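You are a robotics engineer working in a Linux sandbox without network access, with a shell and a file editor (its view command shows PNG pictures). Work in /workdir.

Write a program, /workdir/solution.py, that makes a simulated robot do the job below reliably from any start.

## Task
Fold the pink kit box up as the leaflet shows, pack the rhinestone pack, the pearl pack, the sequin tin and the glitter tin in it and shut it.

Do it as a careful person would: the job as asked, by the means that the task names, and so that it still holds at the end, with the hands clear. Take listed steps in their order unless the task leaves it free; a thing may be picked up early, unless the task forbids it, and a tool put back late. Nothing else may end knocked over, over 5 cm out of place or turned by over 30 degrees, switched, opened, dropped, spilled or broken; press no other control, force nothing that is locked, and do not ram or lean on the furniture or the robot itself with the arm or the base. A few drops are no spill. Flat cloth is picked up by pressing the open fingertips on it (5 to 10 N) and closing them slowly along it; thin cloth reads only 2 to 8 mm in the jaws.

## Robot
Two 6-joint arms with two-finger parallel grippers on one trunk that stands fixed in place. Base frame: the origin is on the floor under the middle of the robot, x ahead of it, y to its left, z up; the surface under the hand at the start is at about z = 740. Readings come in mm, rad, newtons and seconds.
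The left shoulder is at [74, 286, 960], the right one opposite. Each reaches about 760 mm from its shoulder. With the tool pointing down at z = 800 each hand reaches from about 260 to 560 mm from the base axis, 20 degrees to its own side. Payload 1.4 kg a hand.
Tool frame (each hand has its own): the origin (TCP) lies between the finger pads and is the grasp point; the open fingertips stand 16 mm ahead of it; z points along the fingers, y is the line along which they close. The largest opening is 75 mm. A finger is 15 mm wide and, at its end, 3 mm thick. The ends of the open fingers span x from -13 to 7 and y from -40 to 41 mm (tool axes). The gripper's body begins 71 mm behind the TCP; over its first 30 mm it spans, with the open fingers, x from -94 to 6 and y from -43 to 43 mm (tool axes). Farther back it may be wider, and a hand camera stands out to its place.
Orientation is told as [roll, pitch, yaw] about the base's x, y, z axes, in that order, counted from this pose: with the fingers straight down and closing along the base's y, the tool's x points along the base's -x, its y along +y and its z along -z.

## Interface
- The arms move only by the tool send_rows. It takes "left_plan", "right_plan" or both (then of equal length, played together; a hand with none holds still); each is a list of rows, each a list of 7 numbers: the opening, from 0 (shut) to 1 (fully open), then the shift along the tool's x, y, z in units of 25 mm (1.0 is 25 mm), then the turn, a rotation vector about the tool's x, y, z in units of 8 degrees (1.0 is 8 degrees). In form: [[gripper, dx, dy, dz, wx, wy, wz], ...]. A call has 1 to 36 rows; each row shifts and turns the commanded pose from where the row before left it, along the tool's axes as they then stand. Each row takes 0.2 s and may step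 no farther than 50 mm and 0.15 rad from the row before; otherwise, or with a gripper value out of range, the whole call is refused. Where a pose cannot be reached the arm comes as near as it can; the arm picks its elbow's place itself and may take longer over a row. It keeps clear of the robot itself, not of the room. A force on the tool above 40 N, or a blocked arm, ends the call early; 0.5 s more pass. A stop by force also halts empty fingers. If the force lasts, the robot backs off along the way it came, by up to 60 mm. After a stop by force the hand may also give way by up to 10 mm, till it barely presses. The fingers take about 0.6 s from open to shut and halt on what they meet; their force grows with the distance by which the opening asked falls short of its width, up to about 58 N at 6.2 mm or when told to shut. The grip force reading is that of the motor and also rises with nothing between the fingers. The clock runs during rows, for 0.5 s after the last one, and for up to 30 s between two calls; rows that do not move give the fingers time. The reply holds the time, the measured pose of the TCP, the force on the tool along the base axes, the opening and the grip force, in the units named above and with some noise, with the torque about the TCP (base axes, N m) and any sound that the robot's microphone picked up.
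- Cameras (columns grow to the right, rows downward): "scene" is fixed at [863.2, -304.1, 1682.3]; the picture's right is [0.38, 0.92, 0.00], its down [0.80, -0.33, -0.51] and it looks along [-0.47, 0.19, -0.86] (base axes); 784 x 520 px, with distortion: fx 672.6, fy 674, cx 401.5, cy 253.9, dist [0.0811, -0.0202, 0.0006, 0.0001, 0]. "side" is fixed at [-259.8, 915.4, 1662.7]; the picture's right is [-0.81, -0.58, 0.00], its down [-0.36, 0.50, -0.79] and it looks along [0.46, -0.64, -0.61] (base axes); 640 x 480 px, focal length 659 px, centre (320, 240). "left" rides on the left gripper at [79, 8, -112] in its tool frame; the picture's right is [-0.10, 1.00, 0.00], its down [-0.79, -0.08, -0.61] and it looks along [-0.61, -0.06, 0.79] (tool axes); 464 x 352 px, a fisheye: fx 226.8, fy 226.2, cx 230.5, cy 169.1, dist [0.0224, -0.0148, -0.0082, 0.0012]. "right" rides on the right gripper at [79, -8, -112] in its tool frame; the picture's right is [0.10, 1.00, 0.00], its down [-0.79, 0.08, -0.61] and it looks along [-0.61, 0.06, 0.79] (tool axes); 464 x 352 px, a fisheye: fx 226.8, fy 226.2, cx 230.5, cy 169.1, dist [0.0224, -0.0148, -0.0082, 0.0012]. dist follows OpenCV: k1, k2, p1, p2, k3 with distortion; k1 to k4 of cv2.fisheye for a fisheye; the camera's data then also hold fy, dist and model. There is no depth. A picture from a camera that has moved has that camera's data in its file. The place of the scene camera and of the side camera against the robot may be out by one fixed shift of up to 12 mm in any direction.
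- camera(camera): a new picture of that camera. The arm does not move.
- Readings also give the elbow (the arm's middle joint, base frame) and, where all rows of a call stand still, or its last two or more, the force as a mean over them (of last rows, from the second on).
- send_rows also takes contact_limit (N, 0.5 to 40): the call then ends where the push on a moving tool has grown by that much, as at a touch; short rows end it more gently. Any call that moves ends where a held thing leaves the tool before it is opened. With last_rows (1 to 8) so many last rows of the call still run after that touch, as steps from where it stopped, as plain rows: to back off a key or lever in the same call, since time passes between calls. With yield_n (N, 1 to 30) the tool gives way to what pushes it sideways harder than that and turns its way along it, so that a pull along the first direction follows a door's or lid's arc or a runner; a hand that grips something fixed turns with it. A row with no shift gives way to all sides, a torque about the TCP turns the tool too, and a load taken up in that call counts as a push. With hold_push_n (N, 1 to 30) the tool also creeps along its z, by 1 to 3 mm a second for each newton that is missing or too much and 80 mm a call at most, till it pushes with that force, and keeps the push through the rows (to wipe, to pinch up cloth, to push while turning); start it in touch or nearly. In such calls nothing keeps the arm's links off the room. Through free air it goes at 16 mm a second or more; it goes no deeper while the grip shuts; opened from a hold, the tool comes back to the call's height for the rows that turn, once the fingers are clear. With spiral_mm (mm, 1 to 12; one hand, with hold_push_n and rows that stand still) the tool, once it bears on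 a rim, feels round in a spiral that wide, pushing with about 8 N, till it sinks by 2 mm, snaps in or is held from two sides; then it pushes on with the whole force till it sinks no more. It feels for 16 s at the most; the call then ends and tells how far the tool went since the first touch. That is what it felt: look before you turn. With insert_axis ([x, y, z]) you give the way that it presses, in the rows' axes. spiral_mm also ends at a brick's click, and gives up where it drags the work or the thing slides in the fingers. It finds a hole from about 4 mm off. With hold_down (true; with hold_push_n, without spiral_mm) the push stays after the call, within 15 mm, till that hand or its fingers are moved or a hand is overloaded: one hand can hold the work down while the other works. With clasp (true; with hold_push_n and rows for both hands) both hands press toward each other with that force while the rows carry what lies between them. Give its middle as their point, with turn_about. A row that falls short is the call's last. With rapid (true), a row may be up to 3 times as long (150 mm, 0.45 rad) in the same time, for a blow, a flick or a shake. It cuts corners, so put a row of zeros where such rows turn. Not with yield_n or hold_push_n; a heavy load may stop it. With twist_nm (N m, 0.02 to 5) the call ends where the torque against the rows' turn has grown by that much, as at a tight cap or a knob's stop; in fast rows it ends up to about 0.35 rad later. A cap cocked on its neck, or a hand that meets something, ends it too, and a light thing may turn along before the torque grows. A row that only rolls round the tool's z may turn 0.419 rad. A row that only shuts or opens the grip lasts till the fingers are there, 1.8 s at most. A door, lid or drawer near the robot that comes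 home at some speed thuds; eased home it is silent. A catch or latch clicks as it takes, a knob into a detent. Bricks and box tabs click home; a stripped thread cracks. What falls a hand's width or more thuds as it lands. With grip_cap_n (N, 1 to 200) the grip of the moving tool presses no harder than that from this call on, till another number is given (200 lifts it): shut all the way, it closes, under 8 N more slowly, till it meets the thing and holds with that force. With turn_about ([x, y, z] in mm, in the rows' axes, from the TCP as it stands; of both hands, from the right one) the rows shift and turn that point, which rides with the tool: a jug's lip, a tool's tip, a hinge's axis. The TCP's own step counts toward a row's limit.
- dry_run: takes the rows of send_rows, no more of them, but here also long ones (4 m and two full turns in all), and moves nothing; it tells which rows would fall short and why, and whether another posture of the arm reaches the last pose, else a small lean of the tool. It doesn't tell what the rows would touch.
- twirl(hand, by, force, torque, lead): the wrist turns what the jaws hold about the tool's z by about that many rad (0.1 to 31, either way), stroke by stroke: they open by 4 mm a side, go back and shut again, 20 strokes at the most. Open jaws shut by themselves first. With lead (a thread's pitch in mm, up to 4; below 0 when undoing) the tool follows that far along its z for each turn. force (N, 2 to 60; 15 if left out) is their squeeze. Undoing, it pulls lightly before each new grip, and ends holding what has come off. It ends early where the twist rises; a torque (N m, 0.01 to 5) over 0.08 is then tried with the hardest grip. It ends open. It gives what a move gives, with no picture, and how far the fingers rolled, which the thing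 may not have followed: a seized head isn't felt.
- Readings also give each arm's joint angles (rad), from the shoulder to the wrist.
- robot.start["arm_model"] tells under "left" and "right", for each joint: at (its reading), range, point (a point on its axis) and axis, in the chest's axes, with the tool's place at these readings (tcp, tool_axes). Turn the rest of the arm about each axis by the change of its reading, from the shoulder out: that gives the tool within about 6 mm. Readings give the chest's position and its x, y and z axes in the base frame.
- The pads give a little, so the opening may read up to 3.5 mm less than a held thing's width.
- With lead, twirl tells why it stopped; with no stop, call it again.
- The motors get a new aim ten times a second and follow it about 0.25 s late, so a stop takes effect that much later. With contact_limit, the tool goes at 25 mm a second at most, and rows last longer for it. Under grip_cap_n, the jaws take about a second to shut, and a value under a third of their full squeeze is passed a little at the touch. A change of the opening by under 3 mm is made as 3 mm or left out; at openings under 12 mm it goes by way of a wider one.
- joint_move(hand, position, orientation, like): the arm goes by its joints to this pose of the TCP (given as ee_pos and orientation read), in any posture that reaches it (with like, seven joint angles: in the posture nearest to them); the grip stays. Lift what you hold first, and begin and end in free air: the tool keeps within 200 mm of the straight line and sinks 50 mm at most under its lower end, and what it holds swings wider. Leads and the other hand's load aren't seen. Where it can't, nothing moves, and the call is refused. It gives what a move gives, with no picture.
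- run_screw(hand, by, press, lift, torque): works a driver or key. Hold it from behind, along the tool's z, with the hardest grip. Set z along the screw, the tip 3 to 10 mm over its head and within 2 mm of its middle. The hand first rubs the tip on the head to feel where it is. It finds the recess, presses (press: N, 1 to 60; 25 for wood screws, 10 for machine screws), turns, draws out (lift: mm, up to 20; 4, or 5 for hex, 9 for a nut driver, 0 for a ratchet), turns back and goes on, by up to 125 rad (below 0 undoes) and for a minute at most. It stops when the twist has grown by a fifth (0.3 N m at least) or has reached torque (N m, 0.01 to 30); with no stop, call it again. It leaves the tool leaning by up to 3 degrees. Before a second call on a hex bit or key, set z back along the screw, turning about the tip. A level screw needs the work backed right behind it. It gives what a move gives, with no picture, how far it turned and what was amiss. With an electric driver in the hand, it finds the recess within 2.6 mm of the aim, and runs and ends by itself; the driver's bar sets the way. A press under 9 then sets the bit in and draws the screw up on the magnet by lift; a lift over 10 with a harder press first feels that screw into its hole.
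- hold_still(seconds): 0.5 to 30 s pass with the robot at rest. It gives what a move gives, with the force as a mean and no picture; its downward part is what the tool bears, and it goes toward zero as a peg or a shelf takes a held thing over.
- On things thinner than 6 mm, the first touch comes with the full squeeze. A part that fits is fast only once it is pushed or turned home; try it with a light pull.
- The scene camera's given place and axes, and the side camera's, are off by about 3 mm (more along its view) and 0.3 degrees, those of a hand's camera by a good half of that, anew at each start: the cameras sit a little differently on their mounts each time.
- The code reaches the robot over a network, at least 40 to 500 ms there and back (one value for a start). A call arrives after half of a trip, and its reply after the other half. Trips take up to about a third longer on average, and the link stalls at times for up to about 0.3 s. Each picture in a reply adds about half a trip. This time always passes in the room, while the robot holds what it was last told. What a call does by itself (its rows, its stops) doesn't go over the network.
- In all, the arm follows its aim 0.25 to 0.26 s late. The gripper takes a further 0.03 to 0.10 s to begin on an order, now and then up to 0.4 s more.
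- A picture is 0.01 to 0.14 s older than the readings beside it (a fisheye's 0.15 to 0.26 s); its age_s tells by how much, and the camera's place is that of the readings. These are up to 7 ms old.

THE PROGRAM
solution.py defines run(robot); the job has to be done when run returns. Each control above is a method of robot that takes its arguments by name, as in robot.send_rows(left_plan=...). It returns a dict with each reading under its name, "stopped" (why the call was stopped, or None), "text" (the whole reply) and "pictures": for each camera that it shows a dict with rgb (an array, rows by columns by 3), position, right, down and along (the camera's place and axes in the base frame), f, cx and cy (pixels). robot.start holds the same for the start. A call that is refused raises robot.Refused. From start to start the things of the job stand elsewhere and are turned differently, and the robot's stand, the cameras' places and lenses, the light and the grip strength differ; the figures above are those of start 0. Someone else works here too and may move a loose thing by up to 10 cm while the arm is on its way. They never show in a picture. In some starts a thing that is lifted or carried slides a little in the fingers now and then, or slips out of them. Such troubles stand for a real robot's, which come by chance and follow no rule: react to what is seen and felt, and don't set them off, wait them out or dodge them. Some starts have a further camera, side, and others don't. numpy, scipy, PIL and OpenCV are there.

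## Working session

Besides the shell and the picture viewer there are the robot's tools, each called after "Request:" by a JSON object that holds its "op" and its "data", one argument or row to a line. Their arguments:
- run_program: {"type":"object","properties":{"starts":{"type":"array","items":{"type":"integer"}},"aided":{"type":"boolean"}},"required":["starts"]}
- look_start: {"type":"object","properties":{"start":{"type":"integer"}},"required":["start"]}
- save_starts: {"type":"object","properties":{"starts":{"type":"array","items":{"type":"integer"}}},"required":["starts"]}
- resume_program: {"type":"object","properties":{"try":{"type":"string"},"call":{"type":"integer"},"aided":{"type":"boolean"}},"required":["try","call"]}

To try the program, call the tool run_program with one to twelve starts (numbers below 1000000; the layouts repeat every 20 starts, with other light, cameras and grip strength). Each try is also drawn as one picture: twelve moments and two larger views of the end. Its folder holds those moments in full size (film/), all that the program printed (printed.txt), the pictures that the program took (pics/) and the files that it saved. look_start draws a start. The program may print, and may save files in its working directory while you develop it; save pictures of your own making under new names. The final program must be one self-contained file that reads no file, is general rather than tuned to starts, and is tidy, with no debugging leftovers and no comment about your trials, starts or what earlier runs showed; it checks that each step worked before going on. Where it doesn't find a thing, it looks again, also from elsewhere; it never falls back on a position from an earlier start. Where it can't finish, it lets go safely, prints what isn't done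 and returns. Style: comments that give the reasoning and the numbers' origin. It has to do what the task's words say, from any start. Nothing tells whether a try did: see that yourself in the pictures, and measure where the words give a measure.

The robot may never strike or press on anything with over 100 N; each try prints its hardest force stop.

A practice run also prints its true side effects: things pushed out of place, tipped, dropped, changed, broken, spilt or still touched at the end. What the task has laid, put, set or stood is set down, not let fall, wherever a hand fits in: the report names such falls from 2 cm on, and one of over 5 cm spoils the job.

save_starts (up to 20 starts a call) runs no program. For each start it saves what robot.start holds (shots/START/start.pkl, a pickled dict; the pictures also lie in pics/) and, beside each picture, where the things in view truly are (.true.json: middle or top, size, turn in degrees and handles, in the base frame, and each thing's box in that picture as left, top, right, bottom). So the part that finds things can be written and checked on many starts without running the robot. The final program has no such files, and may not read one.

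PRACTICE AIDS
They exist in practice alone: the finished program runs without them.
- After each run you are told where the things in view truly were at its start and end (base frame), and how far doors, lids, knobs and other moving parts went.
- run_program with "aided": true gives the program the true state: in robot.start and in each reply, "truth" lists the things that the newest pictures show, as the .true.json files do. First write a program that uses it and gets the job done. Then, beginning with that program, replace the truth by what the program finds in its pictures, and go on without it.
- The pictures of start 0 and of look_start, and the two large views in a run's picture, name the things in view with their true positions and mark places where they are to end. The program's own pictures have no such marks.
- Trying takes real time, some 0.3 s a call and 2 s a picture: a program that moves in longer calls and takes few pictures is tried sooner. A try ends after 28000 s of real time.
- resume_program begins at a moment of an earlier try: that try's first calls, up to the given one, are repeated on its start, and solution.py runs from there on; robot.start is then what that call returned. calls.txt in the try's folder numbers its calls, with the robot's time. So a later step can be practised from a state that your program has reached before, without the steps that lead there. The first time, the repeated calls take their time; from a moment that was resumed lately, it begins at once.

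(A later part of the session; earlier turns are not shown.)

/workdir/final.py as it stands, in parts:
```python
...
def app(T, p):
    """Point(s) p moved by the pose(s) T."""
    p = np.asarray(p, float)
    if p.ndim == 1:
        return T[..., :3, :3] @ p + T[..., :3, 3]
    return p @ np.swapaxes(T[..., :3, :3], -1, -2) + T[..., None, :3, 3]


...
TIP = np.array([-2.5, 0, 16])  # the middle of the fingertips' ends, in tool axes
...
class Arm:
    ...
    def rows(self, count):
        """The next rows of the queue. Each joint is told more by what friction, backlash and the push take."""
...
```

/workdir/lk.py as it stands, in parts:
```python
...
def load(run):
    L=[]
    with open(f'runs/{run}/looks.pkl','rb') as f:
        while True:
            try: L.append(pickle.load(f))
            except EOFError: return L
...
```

```bash
cd /workdir && cat src/04_box.py src/07_rig.py src/09_drag.py
```

```text
# ---------------------------------------------------------------- the box

# The flat blank, in mm from the middle of its base and of the card's 3 mm: u across, v toward the lid.
# Each panel: the panel it hangs on, a point on the crease, the heading away from the crease, its outline.
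def mirrored(half):
    return half + [(-u, v) for u, v in half[::-1]]


PANELS = {
    "base": (None, (0, 0), 0, mirrored([(81.5, -86.5), (81.5, 86.5)])),
    "front wall": ("base", (0, -86.5), -90, mirrored([(80.5, -139.5), (80.5, -86.5)])),
    "wall top": ("front wall", (0, -139.5), -90, mirrored([(79.7, -146.5), (79.7, -139.5)])),
    "inner wall": ("wall top", (0, -146.5), -90, mirrored(
        [(26, -197), (29, -200), (61, -200), (64, -197), (76, -197), (79.5, -146.5)])),
    "back wall": ("base", (0, 86.5), 90, mirrored([(80.5, 86.5), (80.5, 139.5)])),
    "lid": ("back wall", (0, 139.5), 90, mirrored([(76.5, 139.5), (76.5, 303)])),
    "lid flap": ("lid", (0, 303), 90, mirrored([(73, 303), (59.3, 349.3)])),
}
for _name, _s in (("left", -1), ("right", 1)):
    for _part, (_parent, _at, _out, _shape) in {
        " side": ("base", (81.5, 0), 90 - 90 * _s, [(81.5, -83), (134.4, -83), (134.4, 84.5), (81.5, 84.5)]),
        " front ear": (_name + " side", (108, -83), -90,
                       [(84.5, -142.7), (122.3, -142.7), (132.7, -122.7), (132.7, -83), (84.5, -83)]),
        " back ear": (_name + " side", (108, 84.5), 90,
                      [(84.5, 84.5), (132.7, 84.5), (132.7, 124.7), (122.3, 144.3), (84.5, 144.3)]),
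        " lid wing": ("lid", (75.5, 225), 90 - 90 * _s,
                      [(75.5, 146), (87.7, 150), (96.3, 156.7), (110, 175), (121, 196.7), (121, 281.3), (75.5, 298.6)]),
    }.items():
        PANELS[_name + _part] = (_parent, (_s * _at[0], _at[1]), _out, [(_s * u, v) for u, v in _shape][::_s])
CREASES = {name: pose(rot(Z, out), (*at, 0)) for name, (_, at, out, _) in PANELS.items()}


def carried(name):
    """This panel and all that hang on it."""
    return [name] + [n for child in PANELS if PANELS[child][0] == name for n in carried(child)]


class Box:
    """The box as it is believed to be: the pose of its base and the angle of each crease."""

    def __init__(self, T, angles=None):
        self.T = T
        self.angles = dict.fromkeys(PANELS, 0.0) | (angles or {})

    def folded(self, angles):
        return Box(self.T, self.angles | angles)

    def frames(self):
        """For each panel, the pose that takes its place on the flat blank to its place in the room."""
        frames = {None: self.T}
        for name, (parent, *_) in PANELS.items():
            fold = pose(spin(1, -math.radians(self.angles[name])), np.zeros(3))
            frames[name] = frames[parent] @ CREASES[name] @ fold @ inv(CREASES[name])
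        del frames[None]
        return frames

    def crease(self, name):
        """A frame on the crease: x toward the panel where it lies unfolded, z the way that it folds."""
        return self.frames()[PANELS[name][0]] @ CREASES[name]

    def outlines(self):
        """The corners of each panel."""
        return {name: app(T, np.pad(PANELS[name][3], ((0, 0), (0, 1)))) for name, T in self.frames().items()}

    def room(self, middles, radii, but=()):
        """How far these balls stay from the card."""
        least = np.full(middles.shape[:-2], np.inf)
        for name, T in self.frames().items():
            if name not in but:
                p, outline = app(inv(T), middles), np.array(PANELS[name][3])
                beside = np.maximum(np.maximum(outline.min(0) - p[..., :2], p[..., :2] - outline.max(0)), 0)
                least = np.minimum(least, (np.sqrt((beside ** 2).sum(-1) + p[..., 2] ** 2) - radii - 1.5).min(-1))
        return least


# ---------------------------------------------------------------- moving and looking

# One way to do a step: the arm, its poses and joint angles in turn, its opening, the numbers that were
# chosen, and the way in which the other hand holds the box meanwhile. A lower score is better.
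Way = collections.namedtuple("Way", "score arm poses q width choice holder", defaults=[None])
# The hull round a hand that the robot keeps off its trunk, as dry_run tells it: place in tool axes, radius.
GUARD = np.array([[x, y, -59, 35] for x in (-84, -44, -4) for y in (-49, 0, 49)]
                 + [[84, 0, -122, 39], [62, 0, -62, 18], [0, 47, 8, 21], [0, -47, 8, 21]])
AIM = unit([-0.3, 0, 0.95])  # in tool axes, the middle of what a hand's camera sees beyond the fingers


def best(ways, what):
    if not ways:
        raise Failed(f"no arm can {what}")
    return min(ways, key=lambda way: way.score)


def trunk_room(middles, radii):
    """How far these balls stay from the bar that carries the arms."""
    return (np.linalg.norm(np.maximum(np.abs(middles) - [146, 400, 849], 0), axis=-1) - radii).min(-1)


class Rig:
    """Moves the arms and takes the pictures. It keeps what is known of the box, the board and the things."""

    def __init__(self, robot):
        self.robot = robot
        self.arms = self.left, self.right = Arm(robot.start, "left"), Arm(robot.start, "right")
        self.eyes = {name: None for name in ("scene", "side") if name in robot.start["pictures"]}  # their true poses
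        self.box = self.board = None
        self.things = kit()
        self.clicks = 0
        self.holder = None  # the arm that last took hold of the box
        self.caution = 3  # mm that are added to the guard; more after each move that it has cut short
        self.slips = collections.Counter()  # how often each way of pinching a flap has gained nothing

    def other(self, arm):
        return self.right if arm is self.left else self.left

    def call(self, control, **arguments):
        reply = getattr(self.robot, control)(**arguments)
        for arm in self.arms if control != "camera" else []:
            arm.read(reply)
        self.clicks += str(reply.get("heard")).count("click")
        return reply

    def play(self, **options):
        """Sends the queued rows of both arms."""
        while arms := [arm for arm in self.arms if arm.queue]:
            count = min(36, max(len(arm.queue) for arm in arms))
            try:
                reply = self.call("send_rows", **{arm.hand + "_plan": arm.rows(count) for arm in arms}, **options)
                trouble = reply["stopped"] or next((reply[key] for key in reply if "out of reach" in key), None)
            except self.robot.Refused as refusal:
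                trouble = str(refusal)
            if trouble:
                self.caution += 5 * ("robot's body" in trouble)
                self.resync()
                raise (Slipped if "left the tool" in trouble else Stopped)(trouble)

    def resync(self):
        """Rows are relative, and after a stop their starting point is unknown. A move by joints sets it anew."""
        for arm in self.arms:
            arm.rebase()
        for arm in self.arms:
            with contextlib.suppress(self.robot.Refused):
                self.call("joint_move", hand=arm.hand, position=arm.command[:3, 3].tolist(),
                          orientation=Rotation.from_matrix(arm.command[:3, :3] @ DOWN).as_euler("xyz").tolist(),
                          like=np.insert(arm.motors, 2, 0).tolist())

    def wait(self, seconds):
        self.call("hold_still", seconds=seconds)

    def room(self, arm, q, balls, push=0):
        """How far the arm stays from the robot's trunk and shoulder, the leaflet and the table."""
        middles, radii = balls
        # The robot checks the command, and to push, the command lies beyond the hand.
        guard = trunk_room(app(arm.nominal(q + arm.give(q, -push * Z)), GUARD[:, :3]), GUARD[:, 3] + self.caution)
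        x, y, z = np.moveaxis(middles, -1, 0)
        u, v, height = np.moveaxis(app(inv(self.board), middles), -1, 0)
        shoulder = (np.hypot(x - 70, y - arm.side * 295) - radii - 55)[..., 8:]
        # The leaflet stands beyond the board's far edge, up to 14 degrees askew, and leans away from it.
        foot = BOARD[0] + 15
        for at in (app(inv(self.board), thing.T[:3, 3]) for thing in self.things if thing.T is not None):
            if at[0] + 45 > BOARD[0] + 15:  # where a thing lies, it must stand farther back
                foot = np.maximum(foot, at[0] + 45 - 0.25 * abs(v - at[1]))
        leaflet = np.maximum((foot - u) * 0.9 + (height + 10) * 0.42, abs(v + 80) - 280) - radii
        table = (z - LEVEL - 1.5 - radii)[..., radii > 9]
        return np.min([guard, trunk_room(middles[..., 7:, :], radii[7:]), shoulder.min(-1), leaflet.min(-1), table.min(-1)], 0)

    def card_room(self, box, middles, radii, but=()):
        """How far these balls stay from the box and from the things."""
        things = [thing for thing in self.things if thing.T is not None and thing.name not in but]
        return np.min([box.room(middles, radii, but)] + [thing.room(box, middles, radii) for thing in things], 0)

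    def mutual(self, arm, q, width, other_q, other_width):
        """How far the arms stay from each other, in truth and as the robot reckons: it keeps the wrists 20 mm apart."""
        other, n = self.other(arm), len(ARM_BALLS) + 4
        (a, r), (b, s) = arm.balls(q, width, nominal=True), other.balls(other_q, other_width, nominal=True)
        return np.minimum(apart(*arm.balls(q, width), *other.balls(other_q, other_width)),
                          apart(a[..., :n, :], r[:n], b[..., :n, :], s[:n]) - 20)

    def ways(self, arm, G, cost, width, boxes, choices, but=(), push=0, near=slice(None)):
        """Those of the candidates G, each a series of poses, that are in reach and clear: the best first.

        The poses picked by near are checked against the boxes, but for the panels that are to be touched."""
        q, spare = arm.ik(G)
        k = np.flatnonzero(spare.min(1) > 0.08)
        if not len(k):
            return []
        q, spare = q[k], spare[k].min(1)
        middles, radii = arm.balls(q, width)
        room = self.room(arm, q, (middles, radii), push).min(1)
        card = np.min([self.card_room(box, middles[:, near], radii, but) for box in boxes], (0, 2))
        score = (cost[k] + 60 * short(spare, 0.3) + 0.5 * short(room, 20) + 10 * short(room, 6)
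                 + 2 * short(card, 8) + 20 * short(card, 1))
        return [Way(score[i], arm, G[k[i]], q[i], width, [c[k[i]] for c in choices])
                for i in np.argsort(score) if room[i] > 0 and card[i] > -1]

    def pairs(self, workers, holders):
        """The best of the workers' ways, each with the best holder's way that keeps clear of it."""
        pairs, holders = [], holders[:400]
        q, scores = np.array([holder.q[-1] for holder in holders]), np.array([holder.score for holder in holders])
        for way in workers[:14] if holders else []:
            if any(pair.score < way.score + scores[0] for pair in pairs):
                break
            clear = np.min([self.mutual(holders[0].arm, q, holders[0].width, at, way.width) for at in way.q[::-2]], 0)
            total = way.score + scores + 0.4 * short(clear, 30) + 10 * short(clear, 10)
            if clear[total.argmin()] > 0:
                pairs.append(way._replace(score=total.min(), holder=holders[total.argmin()]))
        return pairs

    def travel(self, arm, G, grip=None, floor=830):
        """Up, over and down to G by the lowest way that is clear. The fingertips end 12 mm below the hand's balls."""
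        other, width, start = self.other(arm), max(arm.grip, grip or 0), arm.goal

        def lowest(q):
            middles, radii = arm.balls(q, 75)
            return (middles[:, 2] - radii).min()

        def clearance(path):
            """Where the way begins or ends close to something, it only has to lead away from that."""
            q = np.array(path)
            balls, places = arm.balls(q, width), arm.fk(q)[:, :3, 3]
            clear = np.min([self.room(arm, q, balls), self.card_room(self.box, *balls) - 12,
                            self.mutual(arm, q, width, other.q, other.width)], 0)
            excused = [short(clear[end] + 0.1 * np.linalg.norm(places - places[end], axis=1), 15) for end in (0, -1)]
            return (clear + np.maximum(*excused)).min()

        def above(T, height, pull):
            """Far out, the arm gets higher only by drawing in."""
            return shift(short(lowest(arm.ik(T)[0]), height) * (Z + pull * unit((arm.foot - T[:3, 3]) * [1, 1, 0]))) @ T

        found = []
        for rise, aside, pull in sorted(itertools.product((0, 35, 80, 140, 210), (0, 0.15, 0.32, 0.5), (0, 0.7)),
                                        key=lambda c: c[0] + 350 * c[1] + 30 * c[2]):
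            with contextlib.suppress(Failed):
                high = above(G, floor + rise, pull)
                up, down = arm.line(start, above(start, floor + rise, pull), 25), arm.line(high, G, 20)
                middle = (up[-1] + arm.ik(high)[0]) / 2
                middle[0] += arm.sign[0] * arm.side * aside
                while lowest(middle) < floor + rise and middle[1] > arm.limits[1, 0] + 0.1:
                    middle[1] -= 0.04
                over = arm.swing(up[-1], middle) + arm.swing(middle, arm.ik(high)[0])
                clear = clearance([arm.q_goal] + up + over + down)
                found.append((clear - 0.01 * rise, up, over, down))
                if clear > 12:
                    break
        clear, up, over, down = max(found, key=lambda way: way[0], default=(-1, [], [], []))
        if clear < 0:
            raise Failed(f"no clear way for the {arm.hand} arm to {G[:3, 3].round()}")
        arm.add(up, 0 * Z).add(over, grip=grip).add(down).touch = TIP
        self.play()

    def park(self, *arms):
        """High up on its own side, where it neither hides the box nor is in the other arm's way."""
        for arm in arms:
            G = pose(lean(180 + arm.side * 10, arm.side * 10, 10), [300, arm.side * 400 + 30, 930])
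            if gap(arm.goal, G)[0] > 25:
                self.travel(arm, G)

    def grip(self, way):
        """Comes in along the fingers and shuts them on a wall."""
        self.travel(way.arm, way.poses[0], way.width)
        self.holder = way.arm.to(way.poses[1], 12).to(grip=0, rows=4)
        self.play()

    def release(self, arm, opening, back=55):
        """Ends the push first, since the hand would drop as the fingers open, and draws back along them."""
        arm.to(push=0 * Z).to(grip=opening, rows=3).toward(arm.goal @ shift(-back * Z), 15)
        self.play(grip_cap_n=200)  # lifts any limit on the squeeze

    def let_go(self):
        """Takes both hands off whatever they may touch; the holder last, since the box may cling to the other one."""
        for arm in self.arms:
            arm.cancel()
        for arm in sorted(self.arms, key=lambda arm: arm is self.holder):
            if arm.push.any() or self.box and self.card_room(self.box, *arm.balls(arm.q, arm.width)) < 30:
                with contextlib.suppress(Failed):
                    self.release(arm, min(75, arm.width + 18), 95)

    @contextlib.contextmanager
    def recovering(self):
        try:
            yield
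        except Failed as trouble:
            print("letting go:", trouble)
            self.let_go()

    def prepare(self, camera, picture):
        view = View(picture, [np.concatenate(parts) for parts in zip(*(arm.balls(arm.q, arm.width) for arm in self.arms))])
        if camera not in self.eyes:
            arm = self.left if camera == "left" else self.right
            view.T = view.given = arm.pose @ inv(arm.nominal(arm.motors)) @ view.T
            view.doubt = (1.5, 0.004)
        elif self.eyes[camera] is not None:
            view.T = view.given = self.eyes[camera]
            view.doubt = (0.4, 0.0006)
        return view

    def view(self, camera):
        if camera not in self.eyes:
            self.wait(0.5)  # a hand's picture is older than the readings
        return self.prepare(camera, self.call("camera", camera=camera)["pictures"][camera])

    def fixed_views(self):
        return [self.view(camera) for camera in self.eyes]

    def peer(self, point, offset):
        """A picture of this point by whichever hand's camera gets nearest to that offset from it."""
        ways = []
        for arm in self.arms:
            azimuth = heading(point - arm.foot)
            turn, toward, by, back = grid(np.arange(-120, 121, 20), [-60, 0, 60], [0, 15, 30], [0, 50, 100])
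            R, eye = lean(azimuth + 180 + turn, azimuth + toward, by), point + offset - np.outer(back, np.r_[polar(1, azimuth), 0])
            off_aim = np.degrees(np.arccos(np.clip((R @ AIM * unit(point - eye)).sum(1), -1, 1)))
            G = pose(R, eye - R @ arm.mount[:3, 3])
            cost = 0.5 * off_aim + 0.15 * back + 0.02 * abs(turn) + 0.02 * np.linalg.norm(G[:, :3, 3] - arm.goal[:3, 3], axis=1)
            ways += self.ways(arm, np.stack([G @ shift(30 * Z), G], 1), cost, 75, [self.box], [])[:1]
        way = best(ways, "look there")
        self.park(self.other(way.arm))
        self.travel(way.arm, way.poses[-1], 75)
        return self.view(way.arm.hand)

    def look(self, views=(), *doubts, only=NAMES):
        """Finds the box anew. Each doubt is a list of ways in which some of its creases may now stand."""
        views = list(views) + self.fixed_views()
        named = {name for choices in doubts for name in choices[0]}
        sure = [name for name in only if not any(name in carried(n) for n in named)]
        box, share = fit_box(self.box, views, [], 10, (14, 8, 4, 2), sure)
        for enough, reach, turn in ((0.55, 130, 30), (0.3, 400, 90)):
            if share < enough:  # it may have been moved
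                for view in views:
                    view.T = view.given
                elsewhere, more = fit_box(search_box(views, self.box, reach, turn), views, [], 10, (14, 8, 4, 2), sure)
                box, share = fit_box(elsewhere if more > share + 0.1 else box, views, [], 4, (4, 2), sure)
        if share < 0.3:
            raise Failed("the box is not seen")
        for choices in doubts:
            box = best_choice(box, views, choices)
        fitted, _ = fit_box(box, views, [name for name in only if name in named or box.angles[name] > 3], 4, (5, 3, 2), only)
        # The board keeps all but the ears from bending backward.
        self.box = Box(fitted.T, box.angles | {name: max(-25.0 * name.endswith("ear"), fitted.angles[name]) for name in named})
        return views


def tries(count, complaint):
    yield from range(count)
    raise Failed(complaint)


# ---------------------------------------------------------------- holding and sliding the box

SIDES = ["left side", "right side"]
ROLLS = [0, -10, 10, -20, 20, -30, 30]


def jaws_at(F, y, flip, roll, tilt, width, x, z):
    """The jaws across a crease F, with the tip of the inner pad at (x, y, z).

    Tilt leans the fingers to point outward, roll leans them along the crease, flip turns the hand round."""
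    y, flip, roll, tilt, width, x, z = np.broadcast_arrays(y, flip, roll, tilt, width, x, z)
    upright = lean(90 * flip)
    R = spin(1, -np.radians(tilt)) @ spin(0, np.radians(roll)) @ upright
    corner = np.where(roll == 0, -2.5, np.where(roll * flip < 0, 5, -10))  # the lowest place on the fingertip's end
    tip = np.stack([corner, -np.sign(upright[..., 0, 1]) * width / 2, 16 + 0 * corner], -1)
    return F @ pose(R, np.stack([x, y, z], -1) - (R @ tip[..., None])[..., 0])


def side_grips(rig, arm, box, name, then, places, height=18):
    """Ways to take a side by its faces, and then to give the box each of these motions and the side each angle."""
    F = box.crease(name)
    v, flip, roll = grid(places, [1, -1], ROLLS)
    upright = jaws_at(F, v * np.sign(F[:3, 1] @ box.T[:3, 1]), flip, roll, 0, 0, 0, height)
    G = [motion @ hinged(F, angle - 90) @ upright for motion, angle in [(np.eye(4), box.angles[name])] + then]
    G = np.stack([G[0] @ shift(-50 * Z)] + G, 1)
    reach = arm.ik(G[:, -1] @ shift(-55 * Z))[1]  # to draw back at the end
    cost = 0.1 * abs(roll) + 0.1 * abs(v - places[0]) + 500 * short(reach, 0.08)
    return rig.ways(arm, G, cost, 28, [box], [[name] * len(v)], but=[name, "base"], near=slice(2))


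def plan_drag(rig, T):
    """The box is slid by a side that is up, with that side 2 mm off the board. The grip is above what is packed."""
    box, ways = rig.box, []
    motions = [shift(2 * Z) @ between(box.T, T, t) @ inv(box.T) for t in (0, 0.5, 1)] + [T @ inv(box.T)]
    for arm, name in itertools.product(rig.arms, SIDES):
        if box.angles[name] > 55:
            ways += side_grips(rig, arm, box, name, [(motion, box.angles[name]) for motion in motions], [0, 25, -25], 24)[:1]
    return best(ways, "slide the box there")


def drag(rig, T):
    way = plan_drag(rig, T)
    rig.park(rig.other(way.arm))
    rig.grip(way)
    for G in way.poses[2:]:
        way.arm.to(G, 8)
    rig.play()
    way.arm.to(shift(-way.arm.lag() * [1, 1, 0]) @ way.arm.goal, 4)  # friction has held it back
    rig.play()
    way.arm.q_goal = way.arm.q
    rig.box = Box(T, rig.box.angles)
    rig.release(way.arm, way.width)
    rig.look([rig.view(way.arm.hand)])


def sites(rig, middle):
    """Places on the board to which the box can slide without meeting anything, the nearest to the middle first."""
    box = rig.box
    skew = heading(rig.board[:3, 0])  # the box may also turn from the board's way toward the robot's
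    u, v, yaw = grid(np.arange(-75, 76, 15), np.arange(-300, 161, 15), np.arange(min(0, -skew) - 10, max(0, -skew) + 15, 10))
    T = rig.board @ pose(spin(2, np.radians(yaw)), np.column_stack([u, v, 0 * u]))
    T = T[np.argsort(np.linalg.norm(T[:, :2, 3] - middle, axis=1) + 2 * abs(yaw + skew) + abs(yaw))]
    shape = Box(np.eye(4), box.angles)
    corners = app(T, np.vstack(list(shape.outlines().values())))
    raised = np.where(corners[..., 2] > LEVEL + 20, corners[..., 0], np.inf)
    T = T[(app(inv(rig.board), corners)[..., 0].max(1) < BOARD[0] + 22) & (raised.min(1) > 185)]  # the leaflet and the trunk
    loose = [thing.balls() for thing in rig.things if thing.T is not None and thing.in_box is None]
    for site in T:
        backward = inv(between(box.T, site, np.linspace(0, 1, 13)))
        rooms = (shape.room(app(backward, middles), radii) for middles, radii in loose)
        if all(room.min() > min(15, room[0] - 1) for room in rooms):  # from a thing that is closer, it has to move away
            yield site


def score(plan, box):
    try:
        return plan(box).score
    except Failed:
        return np.inf


def choose_site(rig, plan, middle=(400, 80), good=14):
    """The score of the place at which the plan works best, and that place: None if the box had better stay."""
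    found = [(score(plan, rig.box), None)]
    for site in itertools.islice(sites(rig, middle), 300) if max(rig.box.angles[name] for name in SIDES) > 55 else []:
        if found[-1][0] < good or len(found) > 12:
            break
        if (there := score(plan, Box(site, rig.box.angles))) < np.inf:
            with contextlib.suppress(Failed):
                found.append((there + 0.2 * plan_drag(rig, site).score, site))
    return min(found, key=lambda place: place[0] + (0 if place[1] is None else 8))


def bring(rig, plan, middle=(400, 80), good=14):
    """The plan's way, after the box has been slid to a better place for it if need be."""
    if choose_site(rig, plan, middle, good)[1] is not None:
        rig.park(*rig.arms)
        views = rig.look()
        for thing in rig.things:  # someone may have moved them
            if thing.in_box is None:
                thing.find(views, rig.board, rig.box)
        if (site := choose_site(rig, plan, middle, good)[1]) is not None:
            drag(rig, site)
    return plan(rig.box)
```

View /workdir/runs/082_start99/film.png

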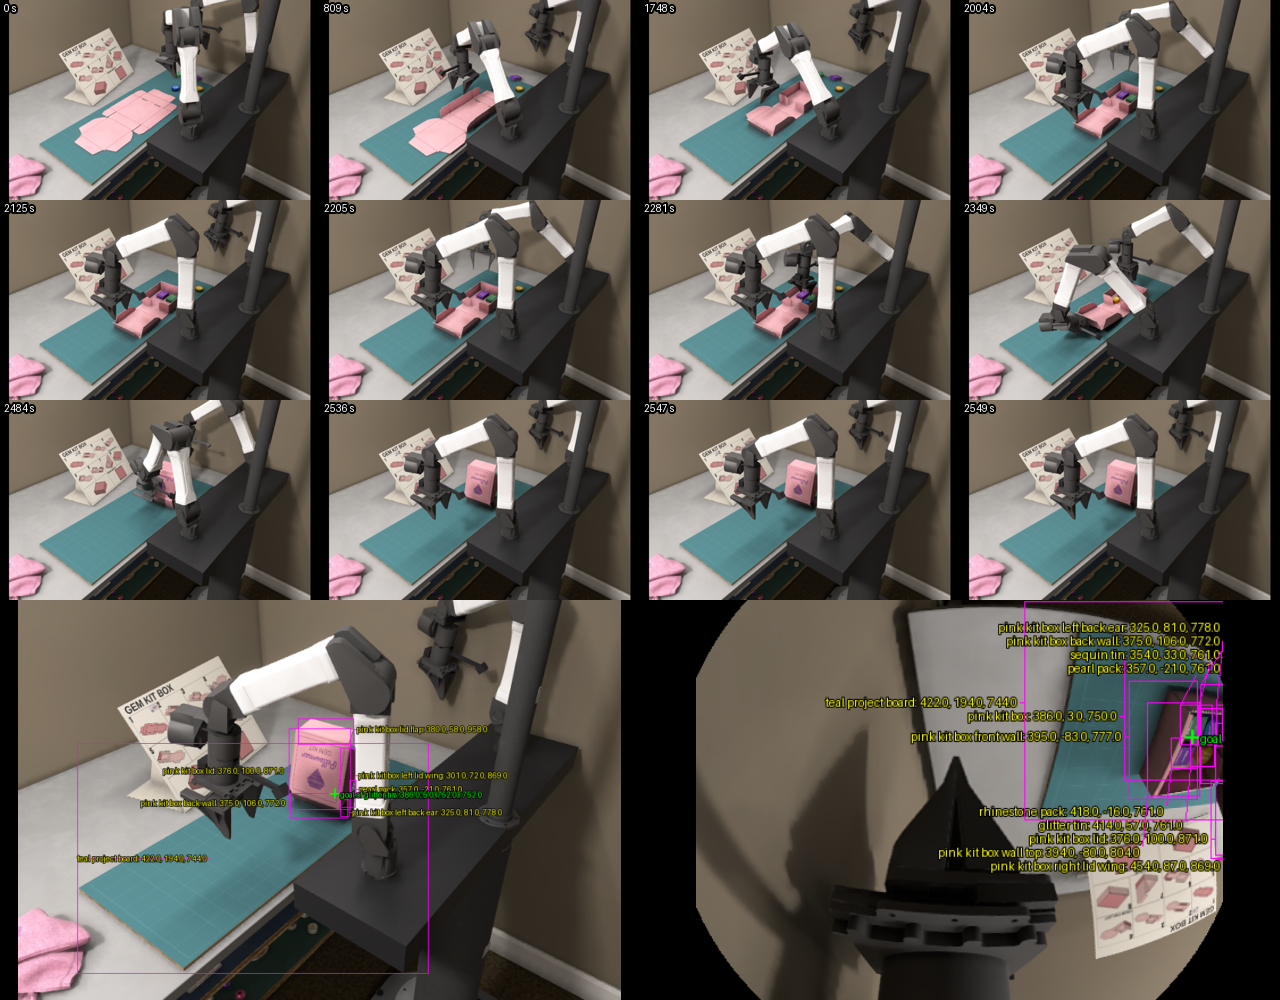

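```bash
cd /workdir && cat lk.py && cat > q14.py <<'E'
import sys,pickle,numpy as np
sys.path.insert(0,'.')
from final import *
run=sys.argv[1]; a,b=int(sys.argv[2]),int(sys.argv[3])
np.set_printoptions(suppress=True,linewidth=200)
for c,ctl,st,clock,arms in pickle.load(open(f'runs/{run}/rows.pkl','rb')):
    if a<=c<=b:
        print(c,ctl[:6],'<'.join(st[1:3]),round(clock),*[f"| {app(d['pose'],TIP).round()} lag{(app(d['pose'],TIP)-app(d['goal'],TIP)).round()} w{d['w']:.0f} g{d['g']:.0f} p{np.round(d['push'])}" for d in arms])
E
python3 q14.py 082_start99 1083 1104; sed -n 1080,1100p runs/082_start99/calls.txt | cut -c1-150
```

```text
"""helpers to load looks.pkl"""
exec(open('final.py').read())
import pickle,sys
def load(run):
    L=[]
    with open(f'runs/{run}/looks.pkl','rb') as f:
        while True:
            try: L.append(pickle.load(f))
            except EOFError: return L
def mkview(d, gain=None):
    v=View.__new__(View); v.__dict__.update({k:x for k,x in d.items() if k!='jpg'})
    v.rgb=np.ascontiguousarray(cv2.imdecode(d['jpg'],1)[...,::-1])
    if gain is not None: v.rgb=np.clip(v.rgb.astype('f4')*gain,0,255).astype('u1')
    v.smooth=cv2.GaussianBlur(v.rgb.astype('f4'),(0,0),0.7); return v
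def draw(v,box,scale=2):
    im=cv2.resize(v.rgb,None,fx=scale,fy=scale,interpolation=cv2.INTER_CUBIC); e=v.edges(box)
    for p in e['pixel']: cv2.circle(im,tuple(np.int32((p+0.5)*scale*16-8)),14,(255,0,0),-1,cv2.LINE_AA,4)
    return im
1083 send_r travel<park 2323 | [303. 431. 914.] lag[-2. -0. -1.] w54 g0 p[0. 0. 0.] | [ 310. -376.  915.] lag[ 5. -5.  0.] w54 g0 p[0. 0. 0.]
1086 send_r travel<grip 2331 | [303. 431. 914.] lag[-2.  0. -1.] w54 g0 p[0. 0. 0.] | [389. -25. 825.] lag[ 4. -3. -1.] w28 g0 p[0. 0. 0.]
1087 send_r grip<bring_lid_over 2334 | [302. 431. 914.] lag[-3. -0. -1.] w54 g0 p[0. 0. 0.] | [388. -25. 777.] lag[ 3. -3. -3.] w9 g56 p[0. 0. 0.]
1088 send_r bring_lid_over<shut 2336 | [302. 431. 914.] lag[-3. -0. -1.] w54 g0 p[0. 0. 0.] | [389. -35. 778.] lag[ 3. -6. -3.] w9 g56 p[0. 0. 0.]
1089 send_r travel<bring_lid_over 2340 | [363. 405. 880.] lag[-1.  2. -2.] w0 g43 p[0. 0. 0.] | [389. -35. 778.] lag[ 3. -6. -3.] w9 g56 p[0. 0. 0.]
1090 send_r bring_lid_over<shut 2344 | [366. 343. 774.] lag[-1. -0. -0.] w0 g43 p[0. 0. 0.] | [388. -36. 778.] lag[ 3. -6. -3.] w9 g56 p[0. 0. 0.]
1091 send_r bring_lid_over<shut 2347 | [366. 343. 774.] lag[-1. -1. -1.] w0 g44 p[0. 0. 0.] | [389. -28. 824.] lag[ 4. -6. -2.] w24 g0 p[0. 0. 0.]
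1092 hold_s view<view_ 2348 | [366. 343. 774.] lag[-1. -1. -1.] w0 g43 p[0. 0. 0.] | [390. -28. 824.] lag[ 5. -5. -1.] w24 g0 p[0. 0. 0.]
1096 send_r bring_lid_over<shut 2354 | [366. 343. 773.] lag[-1. -1. -1.] w0 g43 p[0. 0. 0.] | [372. -75. 753.] lag[-14. -38. -50.] w10 g0 p[ -0.  -0. -15.]
1097 send_r bring_lid_over<shut 2362 | [383. 110. 888.] lag[-1. -3. 69.] w0 g43 p[0. 0. 0.] | [373. -76. 753.] lag[-14. -38. -50.] w10 g0 p[ -0.  -0. -15.]
1098 send_r bring_lid_over<shut 2366 | [386. 121. 818.] lag[ 2.  8. -1.] w75 g0 p[0. 0. 0.] | [372. -76. 753.] lag[-14. -39. -50.] w10 g0 p[ -0.  -0. -15.]
1099 send_r bring_lid_over<shut 2370 | [386. 120. 819.] lag[ 3.  7. -0.] w75 g0 p[0. 0. 0.] | [ 396. -132.  871.] lag[ 4. -5. -1.] w0 g41 p[0. 0. 0.]
1100 send_r tuck<shut 2371 | [386. 116. 819.] lag[3. 4. 2.] w75 g0 p[-0. -0. -2.] | [ 396. -132.  871.] lag[ 4. -5. -1.] w0 g42 p[0. 0. 0.]
1101 hold_s view<view_ 2372 | [386. 115. 819.] lag[2. 4. 2.] w75 g0 p[-0. -0. -2.] | [ 396. -132.  871.] lag[ 4. -5. -1.] w0 g42 p[0. 0. 0.]
1080 2316.2 s camera
1081 2316.4 s camera
1082 2316.7 s camera
1083 2322.6 s send_rows
1084 2322.8 s camera
1085 2323.1 s camera
1086 2331.0 s send_rows
1087 2334.2 s send_rows
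1088 2336.2 s send_rows
1089 2340.1 s send_rows
1090 2343.8 s send_rows
1091 2347.3 s send_rows
1092 2348.5 s hold_still
1093 2348.7 s camera
1094 2348.9 s camera
1095 2349.2 s camera
1096 2353.5 s send_rows
1097 2361.5 s send_rows
1098 2366.2 s send_rows
1099 2369.9 s send_rows
1100 2371.1 s send_rows
```

```bash
cd /workdir && cat src/05_see.py
```

```text
# ---------------------------------------------------------------- seeing the box

NAMES = list(PANELS)
PLAN_CORNER = np.array([-150, -220])
PLAN = np.full((590, 300), -1, np.int16)  # which panel lies at each square millimetre of the blank
for _i, _name in enumerate(NAMES):
    cv2.fillPoly(PLAN, [np.int32((np.array(PANELS[_name][3]) - PLAN_CORNER) * 16)], _i, shift=4)


# How far behind one panel a point of another has to lie to be hidden by it. At a crease, the two run into each other.
HIDING = np.array([[np.inf if a == b else 5 if a == PANELS[b][0] or b == PANELS[a][0] else 1 for a in NAMES] for b in NAMES])


def panel_at(p):
    i = np.clip(np.rint(p[..., :2] - PLAN_CORNER), 0, [299, 589]).astype(int)
    return PLAN[i[..., 1], i[..., 0]]


def edge_points(step=6):
    """Points along the panels' outlines: panel, place, outward normal, their crease (-1: a cut), whether at a narrow slit."""
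    found = []
    for i, (name, (parent, _, _, outline)) in enumerate(PANELS.items()):
        for a, b in zip(np.array(outline), np.roll(outline, -1, 0)):
            length = np.linalg.norm(b - a)
            normal = unit([b[1] - a[1], a[0] - b[0], 0])
            for t in np.linspace(3, length - 3, max(1, round(length / step))) if length > 9 else []:
                p = np.r_[a + (b - a) * t / length, 0]
                j = int(panel_at(p + 1.6 * normal))
                crease = -1 if j < 0 or j == i else i if NAMES[j] == parent else j if PANELS[NAMES[j]][0] == name else -1
                found.append((i, p, normal, crease, panel_at(p + 6 * normal) >= 0))
    return [np.array(x) for x in zip(*found)]


EDGE_PANEL, EDGE_AT, EDGE_NORMAL, EDGE_CREASE, EDGE_SLIT = edge_points()


def hue_saturation_value(rgb):
    return np.moveaxis(cv2.cvtColor(rgb.astype("f4") / 255, cv2.COLOR_RGB2HSV), -1, 0)


def is_board(rgb):
    hue, saturation, _ = hue_saturation_value(rgb)
    return (np.abs(hue - 180) < 26) & (saturation > 0.15)


def is_pink(rgb):
    r, g, b = np.moveaxis(rgb, -1, 0)
    return (r > 1.12 * g + 6) & (b > 0.72 * g) & (r > 50)


def is_card(rgb):
    """Pink in the shade, up to white where the picture is overexposed."""
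    return is_pink(rgb) | (rgb[..., 0] > 200) & (rgb[..., 0] > rgb[..., 1] - 12)


def glare(rgb):
    """From 0 to 1, how far the picture is washed out."""
    return np.clip((rgb.min(-1) - 225) / 25, 0, 1)


class View(Cam):
    """A picture made ready for finding edges. The balls are the parts of the robot that may hide things."""

    def __init__(self, picture, balls):
        super().__init__(picture)
        self.balls = balls
        self.given = self.T  # its pose before any fit
        self.doubt = (7.0, 0.006)  # about that pose: mm and rad
        self.smooth = cv2.GaussianBlur(self.rgb.astype("f4"), (0, 0), 0.7)

    def colours(self, pixels):
        p = np.ascontiguousarray(pixels, "f4")
        return cv2.remap(self.smooth, p.reshape(len(p), -1, 2), None, cv2.INTER_LINEAR).reshape(p.shape[:-1] + (3,))

    def sees(self, points, frames=(), own=None):
        """Which points are in the picture and hidden neither by the robot nor by other panels."""
        eye, p = self.T[:3, 3], self.project(points)
        reach = np.linalg.norm(points - eye, axis=1)
        rays = (points - eye) / reach[:, None]
        seen = (p > 6).all(1) & (p < np.array(self.rgb.shape[1::-1]) - 7).all(1) & (rays @ self.T[:3, 2] > 0.5)
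        middles, radii = self.balls[0] - eye, self.balls[1]
        along = rays @ middles.T
        hit = ((middles ** 2).sum(1) - along ** 2 < (radii + 0.008 * along) ** 2) & (along > radii + 15) & (along < reach[:, None])
        seen &= ~hit.any(1)
        for i, T in enumerate(frames):
            start, way = app(inv(T), eye), rays @ T[:3, :3]
            margin = 5 if own is None else HIDING[i, own]
            for face in (-1.5, 1.5):
                t = (face - start[2]) / np.where(np.abs(way[:, 2]) < 1e-6, 1e-6, way[:, 2])
                seen &= ~((t > 0) & (t < reach - margin) & (panel_at(start + way * t[:, None]) == i))
        return seen

    def edges(self, box, only=NAMES):
        """The box's edges as this picture should show them: the rim of each panel's near face."""
        frames = np.array(list(box.frames().values()))
        fold = np.array([box.angles[n] for n in NAMES])[EDGE_CREASE] * (EDGE_CREASE >= 0)
        k = np.flatnonzero(((EDGE_CREASE < 0) | (fold > 25)) & np.isin(EDGE_PANEL, [NAMES.index(n) for n in only]))
        T, normal = frames[EDGE_PANEL[k]], EDGE_NORMAL[k]
        eye = unit(app(inv(T), self.T[:3, 3]) - EDGE_AT[k])
        up = np.sign(eye[:, 2])
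        inset = 1.5 * np.tan(np.radians(np.minimum(fold[k], 120)) / 2)  # inside a fold the two faces meet short of the crease
        at = EDGE_AT[k] + np.outer(1.5 * up, Z) - normal * (inset * (up > 0))[:, None]
        cut = (EDGE_CREASE[k] < 0) & ((eye * normal).sum(1) > 0)  # the card's thickness shows
        offsets = np.stack([0 * normal, np.cross(Z, normal), normal, np.outer(-3 * up * cut, Z)], 1)
        points = app(T, at[:, None] + offsets)
        keep = self.sees(points[:, 0], frames, EDGE_PANEL[k]) & (np.abs(eye[:, 2]) > 0.1)
        p = self.project(points[keep].reshape(-1, 3)).reshape(-1, 4, 2)
        across = unit((p[:, 1] - p[:, 0])[:, ::-1] * [1, -1] + 1e-9)
        across *= np.sign(((p[:, 2] - p[:, 0]) * across).sum(1))[:, None]
        return dict(panel=EDGE_PANEL[k][keep], at=at[keep], point=points[keep, 0], pixel=p[:, 0], across=across,
                    band=((p[:, 3] - p[:, 0]) * across).sum(1), crease=EDGE_CREASE[k][keep] >= 0, slit=EDGE_SLIT[k][keep])

    def contrast(self, edges, steps):
        """How well each edge fits when shifted across itself by these steps (pixels): 0 to 1."""
        along = edges["across"][:, None, ::-1] * [1, -1]

        def colour(offset):
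            p = edges["pixel"][:, None] + (steps + offset)[..., None] * edges["across"][:, None]
            return (self.colours(p - 1.5 * along) + self.colours(p) + self.colours(p + 1.5 * along)) / 3

        def change(offset):
            return np.linalg.norm(np.log((colour(offset - 0.9) + 15) / (colour(offset + 0.9) + 15)), axis=-1)

        zero = np.zeros((len(along), 1))
        strength = np.maximum((change(zero) + change(edges["band"][:, None])) / 2 - 0.02, 0)
        inner = colour(zero - 2.0)
        return strength / (strength + 0.2 - 0.14 * glare(inner)) * is_card(inner)  # in glare, even the outline is faint

    def pinkness(self):
        return 1.0 * is_pink(self.smooth) - is_board(self.smooth)

    def cover(self, box):
        """How much more card than board, in square millimetres, the picture shows within the box's outline."""
        shape = np.zeros(self.rgb.shape[:2], "u1")
        for corners in box.outlines().values():
            rim = np.linspace(corners, np.roll(corners, -1, 0), 4, endpoint=False, axis=1).reshape(-1, 3)  # the lens bends lines
            cv2.fillPoly(shape, [np.int32(self.project(rim) * 16)], 1, shift=4)
        return self.pinkness[shape > 0].sum() * (gap(self.T, box.T)[0] / self.f[0]) ** 2

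    def support(self, box, only):
        """The contrast along the box's edges, less what any line would get. The cover rules out gross errors."""
        edges = self.edges(box, only)
        lines = (self.contrast(edges, np.array([-0.8, 0, 0.8])).max(1) - 0.15).sum() if len(edges["at"]) else 0.0
        return lines + self.cover(box) / 200


def fit_box(box, views, free, doubt, ranges, only=NAMES):
    """Fits the box's place, the free creases and the views' poses to the edges of these panels.

    The edges are sought within the ranges (pixels), one after the other. Returns the box and the share
    of its edges that were found."""
    spread = np.r_[doubt, doubt, doubt / 150, [4.0] * len(free), np.repeat([view.doubt for view in views], 3)]
    n = 3 + len(free)

    def unpack(x):
        x = x * spread
        angles = {name: box.angles[name] + d for name, d in zip(free, x[3:n])}
        return (Box(box.T @ pose(spin(2, x[2]), [x[0], x[1], 0]), box.angles | angles),
                [view.given @ twist(d) for view, d in zip(views, x[n:].reshape(-1, 6))])

    def misfit(x):
        moved, eyes = unpack(x)
        frames = np.array(list(moved.frames().values()))
        pixels = [view.project(app(frames[e["panel"]], e["at"][:, None])[:, 0], eye) for view, eye, e in zip(views, eyes, found)]
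        return np.concatenate([((p - e["pixel"]) * e["across"]).sum(1) for p, e in zip(pixels, found)])

    x = np.zeros(len(spread))
    for reach in ranges:
        moved, eyes = unpack(x)
        found, weights = [], []
        for view, eye in zip(views, eyes):
            view.T = eye
            # The fixed cameras stand far off, so the same shift is fewer pixels in them.
            e, steps = view.edges(moved, only), np.arange(-reach - 0.5, reach + 0.6, 0.5) * (1 if view.fisheye else 0.7)
            if len(e["at"]):
                c = view.contrast(e, steps)
                i, k = np.argmax((c * (1 - 0.4 * (steps / steps[-1]) ** 2))[:, 1:-1], 1) + 1, np.arange(len(c))
                before, best, after = c[k, i - 1], c[k, i], c[k, i + 1]
                fine = np.clip(0.5 * (before - after) / np.minimum(before - 2 * best + after, -1e-4), -1, 1)
                e["pixel"] = e["pixel"] + (steps[i] + fine * (steps[1] - steps[0]))[:, None] * e["across"]
                weights.append(np.clip((best - 0.1) / 0.3, 0, 1) * np.where(e["crease"], 0.3, 1))
            found.append(e)
        if sum(w.sum() for w in weights) < 15:
            return box, 0.0
        weights, r = np.concatenate(weights), misfit(x)
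        J = np.column_stack([(misfit(x + d) - r) / 0.01 for d in 0.01 * np.eye(len(x))])
        dx = np.zeros(len(x))
        for scale in np.geomspace(reach, max(0.7, reach / 4), 6):
            # Neighbouring points err alike, so each counts as if it were good to only 2.5 px.
            w = weights / (1 + ((r + J @ dx) / scale) ** 2) ** 2 / 2.5 ** 2
            dx = -np.linalg.solve(J.T @ (w[:, None] * J) + np.eye(len(x)), J.T @ (w * r) + x)
        x = x + dx
    moved, eyes = unpack(x)
    for view, eye in zip(views, eyes):
        view.T = eye
    cuts = ~np.concatenate([e["crease"] | e["slit"] & (glare(view.colours(e["pixel"])) > 0.5)  # glare fills the slits
                            for view, e in zip(views, found) if len(e["at"])])
    return moved, ((np.abs(misfit(x)) < 1.3) & (weights > 0.3))[cuts].sum() / max(cuts.sum(), 30)


def best_choice(box, views, choices):
    """The box folded in that one of these ways which the views support best."""
    panels = {n for name in choices[0] for n in carried(name)}
    return max((box.folded(choice) for choice in choices), key=lambda b: sum(view.support(b, panels) for view in views))


def any_angle(name, least=0, most=124):
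    return [{name: angle} for angle in np.arange(least, most + 1, 2.0)]


def pose_weight(view, box, mount):
    """The matrix that turns an error in the tool's pose into the rms shift of the edges, in fifths of a pixel."""
    e = view.edges(box)
    steps = np.array([0.1] * 3 + [0.001] * 3)
    moved = [view.project(e["point"], view.T @ inv(mount) @ twist(d) @ mount) for d in np.diag(steps)]
    J = ((moved - e["pixel"]) * e["across"]).sum(-1).T / steps
    return np.linalg.cholesky(J.T @ J / len(J) + 1e-9 * np.eye(6)).T / 0.2
```

```bash
cd /workdir && cat > q15.py <<'E'
import sys,pickle,numpy as np
sys.path.insert(0,'.')
from final import *
np.set_printoptions(suppress=True,linewidth=200)
for run in sys.argv[1:]:
    R=pickle.load(open(f'runs/{run}/rows.pkl','rb'))
    for k in (0,1):
        out=[];last=None
        for c,ctl,st,clock,arms in R:
            d=arms[k]
            if st[1]=='travel' and (last is None or np.abs(d['goal']-last).max()>1e-3):
                out.append((c,*(app(d['pose'],TIP)-app(d['goal'],TIP))))
            last=d['goal']
        out=np.array(out); 
        print(run,'LR'[k],' '.join('%d:(%.0f,%.0f,%.0f)'%(ch[0,0],*np.median(ch[:,1:],0)) for ch in np.array_split(out,8)))
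E
python3 q15.py 082_start{99,84,85,86,87,88,89,90} 079_start{78,79,98,81,82,83}; grep -n -i "stop\|refus\|reach" runs/082_start99/log.txt | cut -c1-260
```

```text
082_start99 L 1:(-1,1,-1) 101:(-1,1,0) 279:(-2,1,-2) 471:(-2,1,-1) 515:(-1,1,-1) 585:(0,-0,-1) 962:(0,1,-2) 1037:(-1,1,-1)
082_start99 R 1:(0,-2,-0) 40:(0,-1,-0) 478:(-1,1,-0) 525:(-1,-1,-0) 897:(1,-0,0) 940:(2,-2,-0) 990:(3,-4,-1) 1040:(3,-4,-1)
082_start84 L 1:(-1,-1,-1) 96:(-0,-1,-1) 402:(-1,1,-2) 443:(0,0,-2) 489:(-0,0,-2) 567:(-1,-0,-1) 953:(1,-0,0) 982:(2,-1,-1)
082_start84 R 1:(-0,-2,0) 25:(0,-2,-0) 55:(-0,-1,-0) 449:(0,0,0) 499:(-1,-1,-1) 566:(-2,-1,-1) 1021:(-3,-2,1) 1085:(-1,-2,1)
082_start85 L 1:(-1,0,-1) 86:(-0,0,-1) 116:(-1,1,-1) 394:(1,1,-1) 428:(0,2,-2) 476:(-1,2,-0) 522:(-1,0,-2) 846:(1,-1,0)
082_start85 R 1:(1,1,-0) 25:(1,0,0) 55:(1,1,-1) 427:(2,-0,-1) 458:(1,1,-2) 516:(-0,0,-0) 808:(-0,0,-0) 849:(-0,1,0)
082_start86 L 1:(-1,-0,-0) 96:(-1,-1,-1) 270:(3,-1,-4) 444:(4,-1,-2) 484:(3,-2,-3) 540:(0,-1,-1) 797:(-1,0,-0) 999:(0,0,1)
082_start86 R 1:(-1,-0,-0) 30:(0,-1,-1) 60:(-0,2,-1) 453:(-0,1,-1) 498:(-0,1,-1) 552:(-2,-0,-2) 956:(-3,-0,-2) 986:(-2,2,0)
082_start87 L 1:(-0,1,-1) 86:(-2,0,-0) 116:(-0,-0,1) 349:(0,0,-1) 379:(-0,-1,-2) 421:(-0,-1,-2) 678:(-0,-2,-1) 909:(0,-1,1)
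082_start87 R 1:(0,0,0) 25:(-0,0,-1) 55:(-2,0,-0) 393:(-1,-1,-0) 424:(-0,-1,0) 849:(-2,0,-2) 872:(0,-2,-1) 910:(1,-1,-1)
082_start88 L 1:(-1,-1,-1) 91:(-2,0,-2) 121:(-3,-0,0) 389:(-4,-1,1) 425:(-4,0,-0) 461:(-2,-0,-0) 630:(-1,-1,0) 844:(0,-1,-1)
082_start88 R 1:(-1,-0,0) 30:(-0,1,0) 60:(-1,0,-0) 409:(-0,0,-0) 448:(-0,-1,-1) 544:(-1,-1,-2) 874:(-0,0,-1) 905:(-0,1,-1)
082_start89 L 1:(-1,-0,-0) 91:(-0,-0,-1) 121:(-0,-1,-1) 388:(-2,-1,-1) 415:(-3,-1,-1) 457:(-1,-1,-0) 679:(-1,-1,-0) 817:(-1,-0,-1)
082_start89 R 1:(-1,0,-0) 25:(-1,0,-0) 55:(-1,-0,-1) 409:(-1,-1,0) 444:(-2,-2,0) 832:(0,-0,-1) 860:(-1,0,-1) 911:(-0,-1,1)
082_start90 L 1:(-0,0,-0) 106:(0,-1,-1) 136:(1,-2,-1) 385:(1,-3,-3) 419:(-0,-3,-2) 466:(1,-4,-2) 601:(-2,-0,-2) 860:(-0,-0,0)
082_start90 R 1:(-0,0,1) 25:(-1,-1,0) 55:(-1,1,-1) 395:(-2,1,-2) 438:(-2,1,-1) 486:(-2,0,-2) 896:(-1,1,-1) 917:(-1,1,-2)
079_start78 L 1:(-1,-0,-0) 91:(-0,-1,-1) 266:(-3,-2,-1) 404:(-3,-3,-1) 446:(-3,-1,-1) 512:(-2,-0,-2) 805:(-2,2,-3) 867:(-1,0,-2)
079_start78 R 1:(-0,0,-1) 25:(-1,1,-1) 50:(-1,-1,-2) 386:(-2,-0,-1) 425:(-1,-0,-0) 449:(-1,-0,-1) 825:(-2,0,-1) 877:(0,0,2)
079_start79 L 1:(-1,-0,-0) 101:(-0,-0,-1) 259:(1,0,-0) 409:(0,-1,-1) 455:(0,-1,-2) 556:(-0,0,-1) 751:(-2,-1,-2) 899:(-3,-2,-3)
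079_start79 R 1:(0,-1,-1) 25:(-0,-2,-2) 55:(-1,0,-0) 410:(-2,-1,1) 441:(-1,-1,1) 487:(-1,0,-1) 858:(-2,-1,-1) 909:(-0,1,-0)
079_start98 L 1:(-1,-0,-1) 91:(0,-0,0) 286:(-1,1,1) 402:(-1,1,-1) 438:(-1,2,-2) 482:(0,1,-1) 724:(0,-1,-0) 920:(0,-0,-0)
079_start98 R 1:(-1,-0,-0) 25:(-1,-0,-1) 55:(-1,-0,-0) 409:(0,-1,-1) 447:(0,-1,-0) 505:(-0,-0,0) 877:(2,1,2) 930:(-1,3,0)
079_start81 L 1:(-0,-0,-2) 91:(-2,-1,-1) 262:(-1,-3,-1) 443:(-1,-1,1) 478:(-1,-0,-2) 523:(-1,-0,-0) 740:(-2,-1,-1) 904:(-2,-2,-4)
079_start81 R 1:(-2,-1,1) 25:(1,-0,-1) 55:(-1,-0,-0) 465:(-1,-0,-1) 497:(-0,-1,-2) 860:(-0,1,-1) 883:(-2,-0,-2) 959:(-1,-0,-1)
079_start82 L 1:(-1,0,0) 86:(-1,-1,-0) 116:(-2,-0,-2) 393:(-3,-2,-2) 423:(-3,-1,-2) 463:(-3,-1,-3) 623:(-0,-0,-1) 831:(-1,-0,-1)
079_start82 R 1:(-0,0,-0) 30:(-0,0,-1) 384:(-2,-1,-1) 449:(-2,0,-1) 490:(-1,-1,-1) 875:(1,-0,1) 902:(-0,-2,-0) 933:(-0,-1,2)
079_start83 L 1:(-1,0,-0) 91:(-1,0,-0) 213:(-2,-0,-3) 376:(-1,-1,-4) 411:(-1,-2,-3) 462:(-1,-2,-3) 595:(-1,-1,-4) 857:(-0,-1,-1)
079_start83 R 1:(-1,-0,-1) 25:(-1,-1,-2) 55:(-1,-1,-1) 405:(-0,-0,-1) 444:(-1,-2,-2) 583:(-0,1,-0) 842:(-0,-0,-1) 882:(-2,0,-0)
16:[217 363s] STOP stopped in row 33 (left hand): the held thing left the tool; the commanded pose is now the measured one @ bend_over<fold<fold_<raise_flap
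17:[218 364s] STOP stopped (left hand): the held thing left the tool; the commanded pose is now the measured one @ play<bend_over<fold<fold_
40:[393 733s] STOP stopped in row 4 (left hand): the held thing left the tool; the commanded pose is now the measured one @ lift<fold<fold_<raise_flap
71:[561 1258s] STOP stopped in row 4 (right hand): the held thing left the tool; the commanded pose is now the measured one @ move<over<lock_front<run
90:[701 1536s] STOP stopped in row 5 (left hand): the held thing left the tool; the commanded pose is now the measured one @ lift<fold<fold_<raise_flap
```

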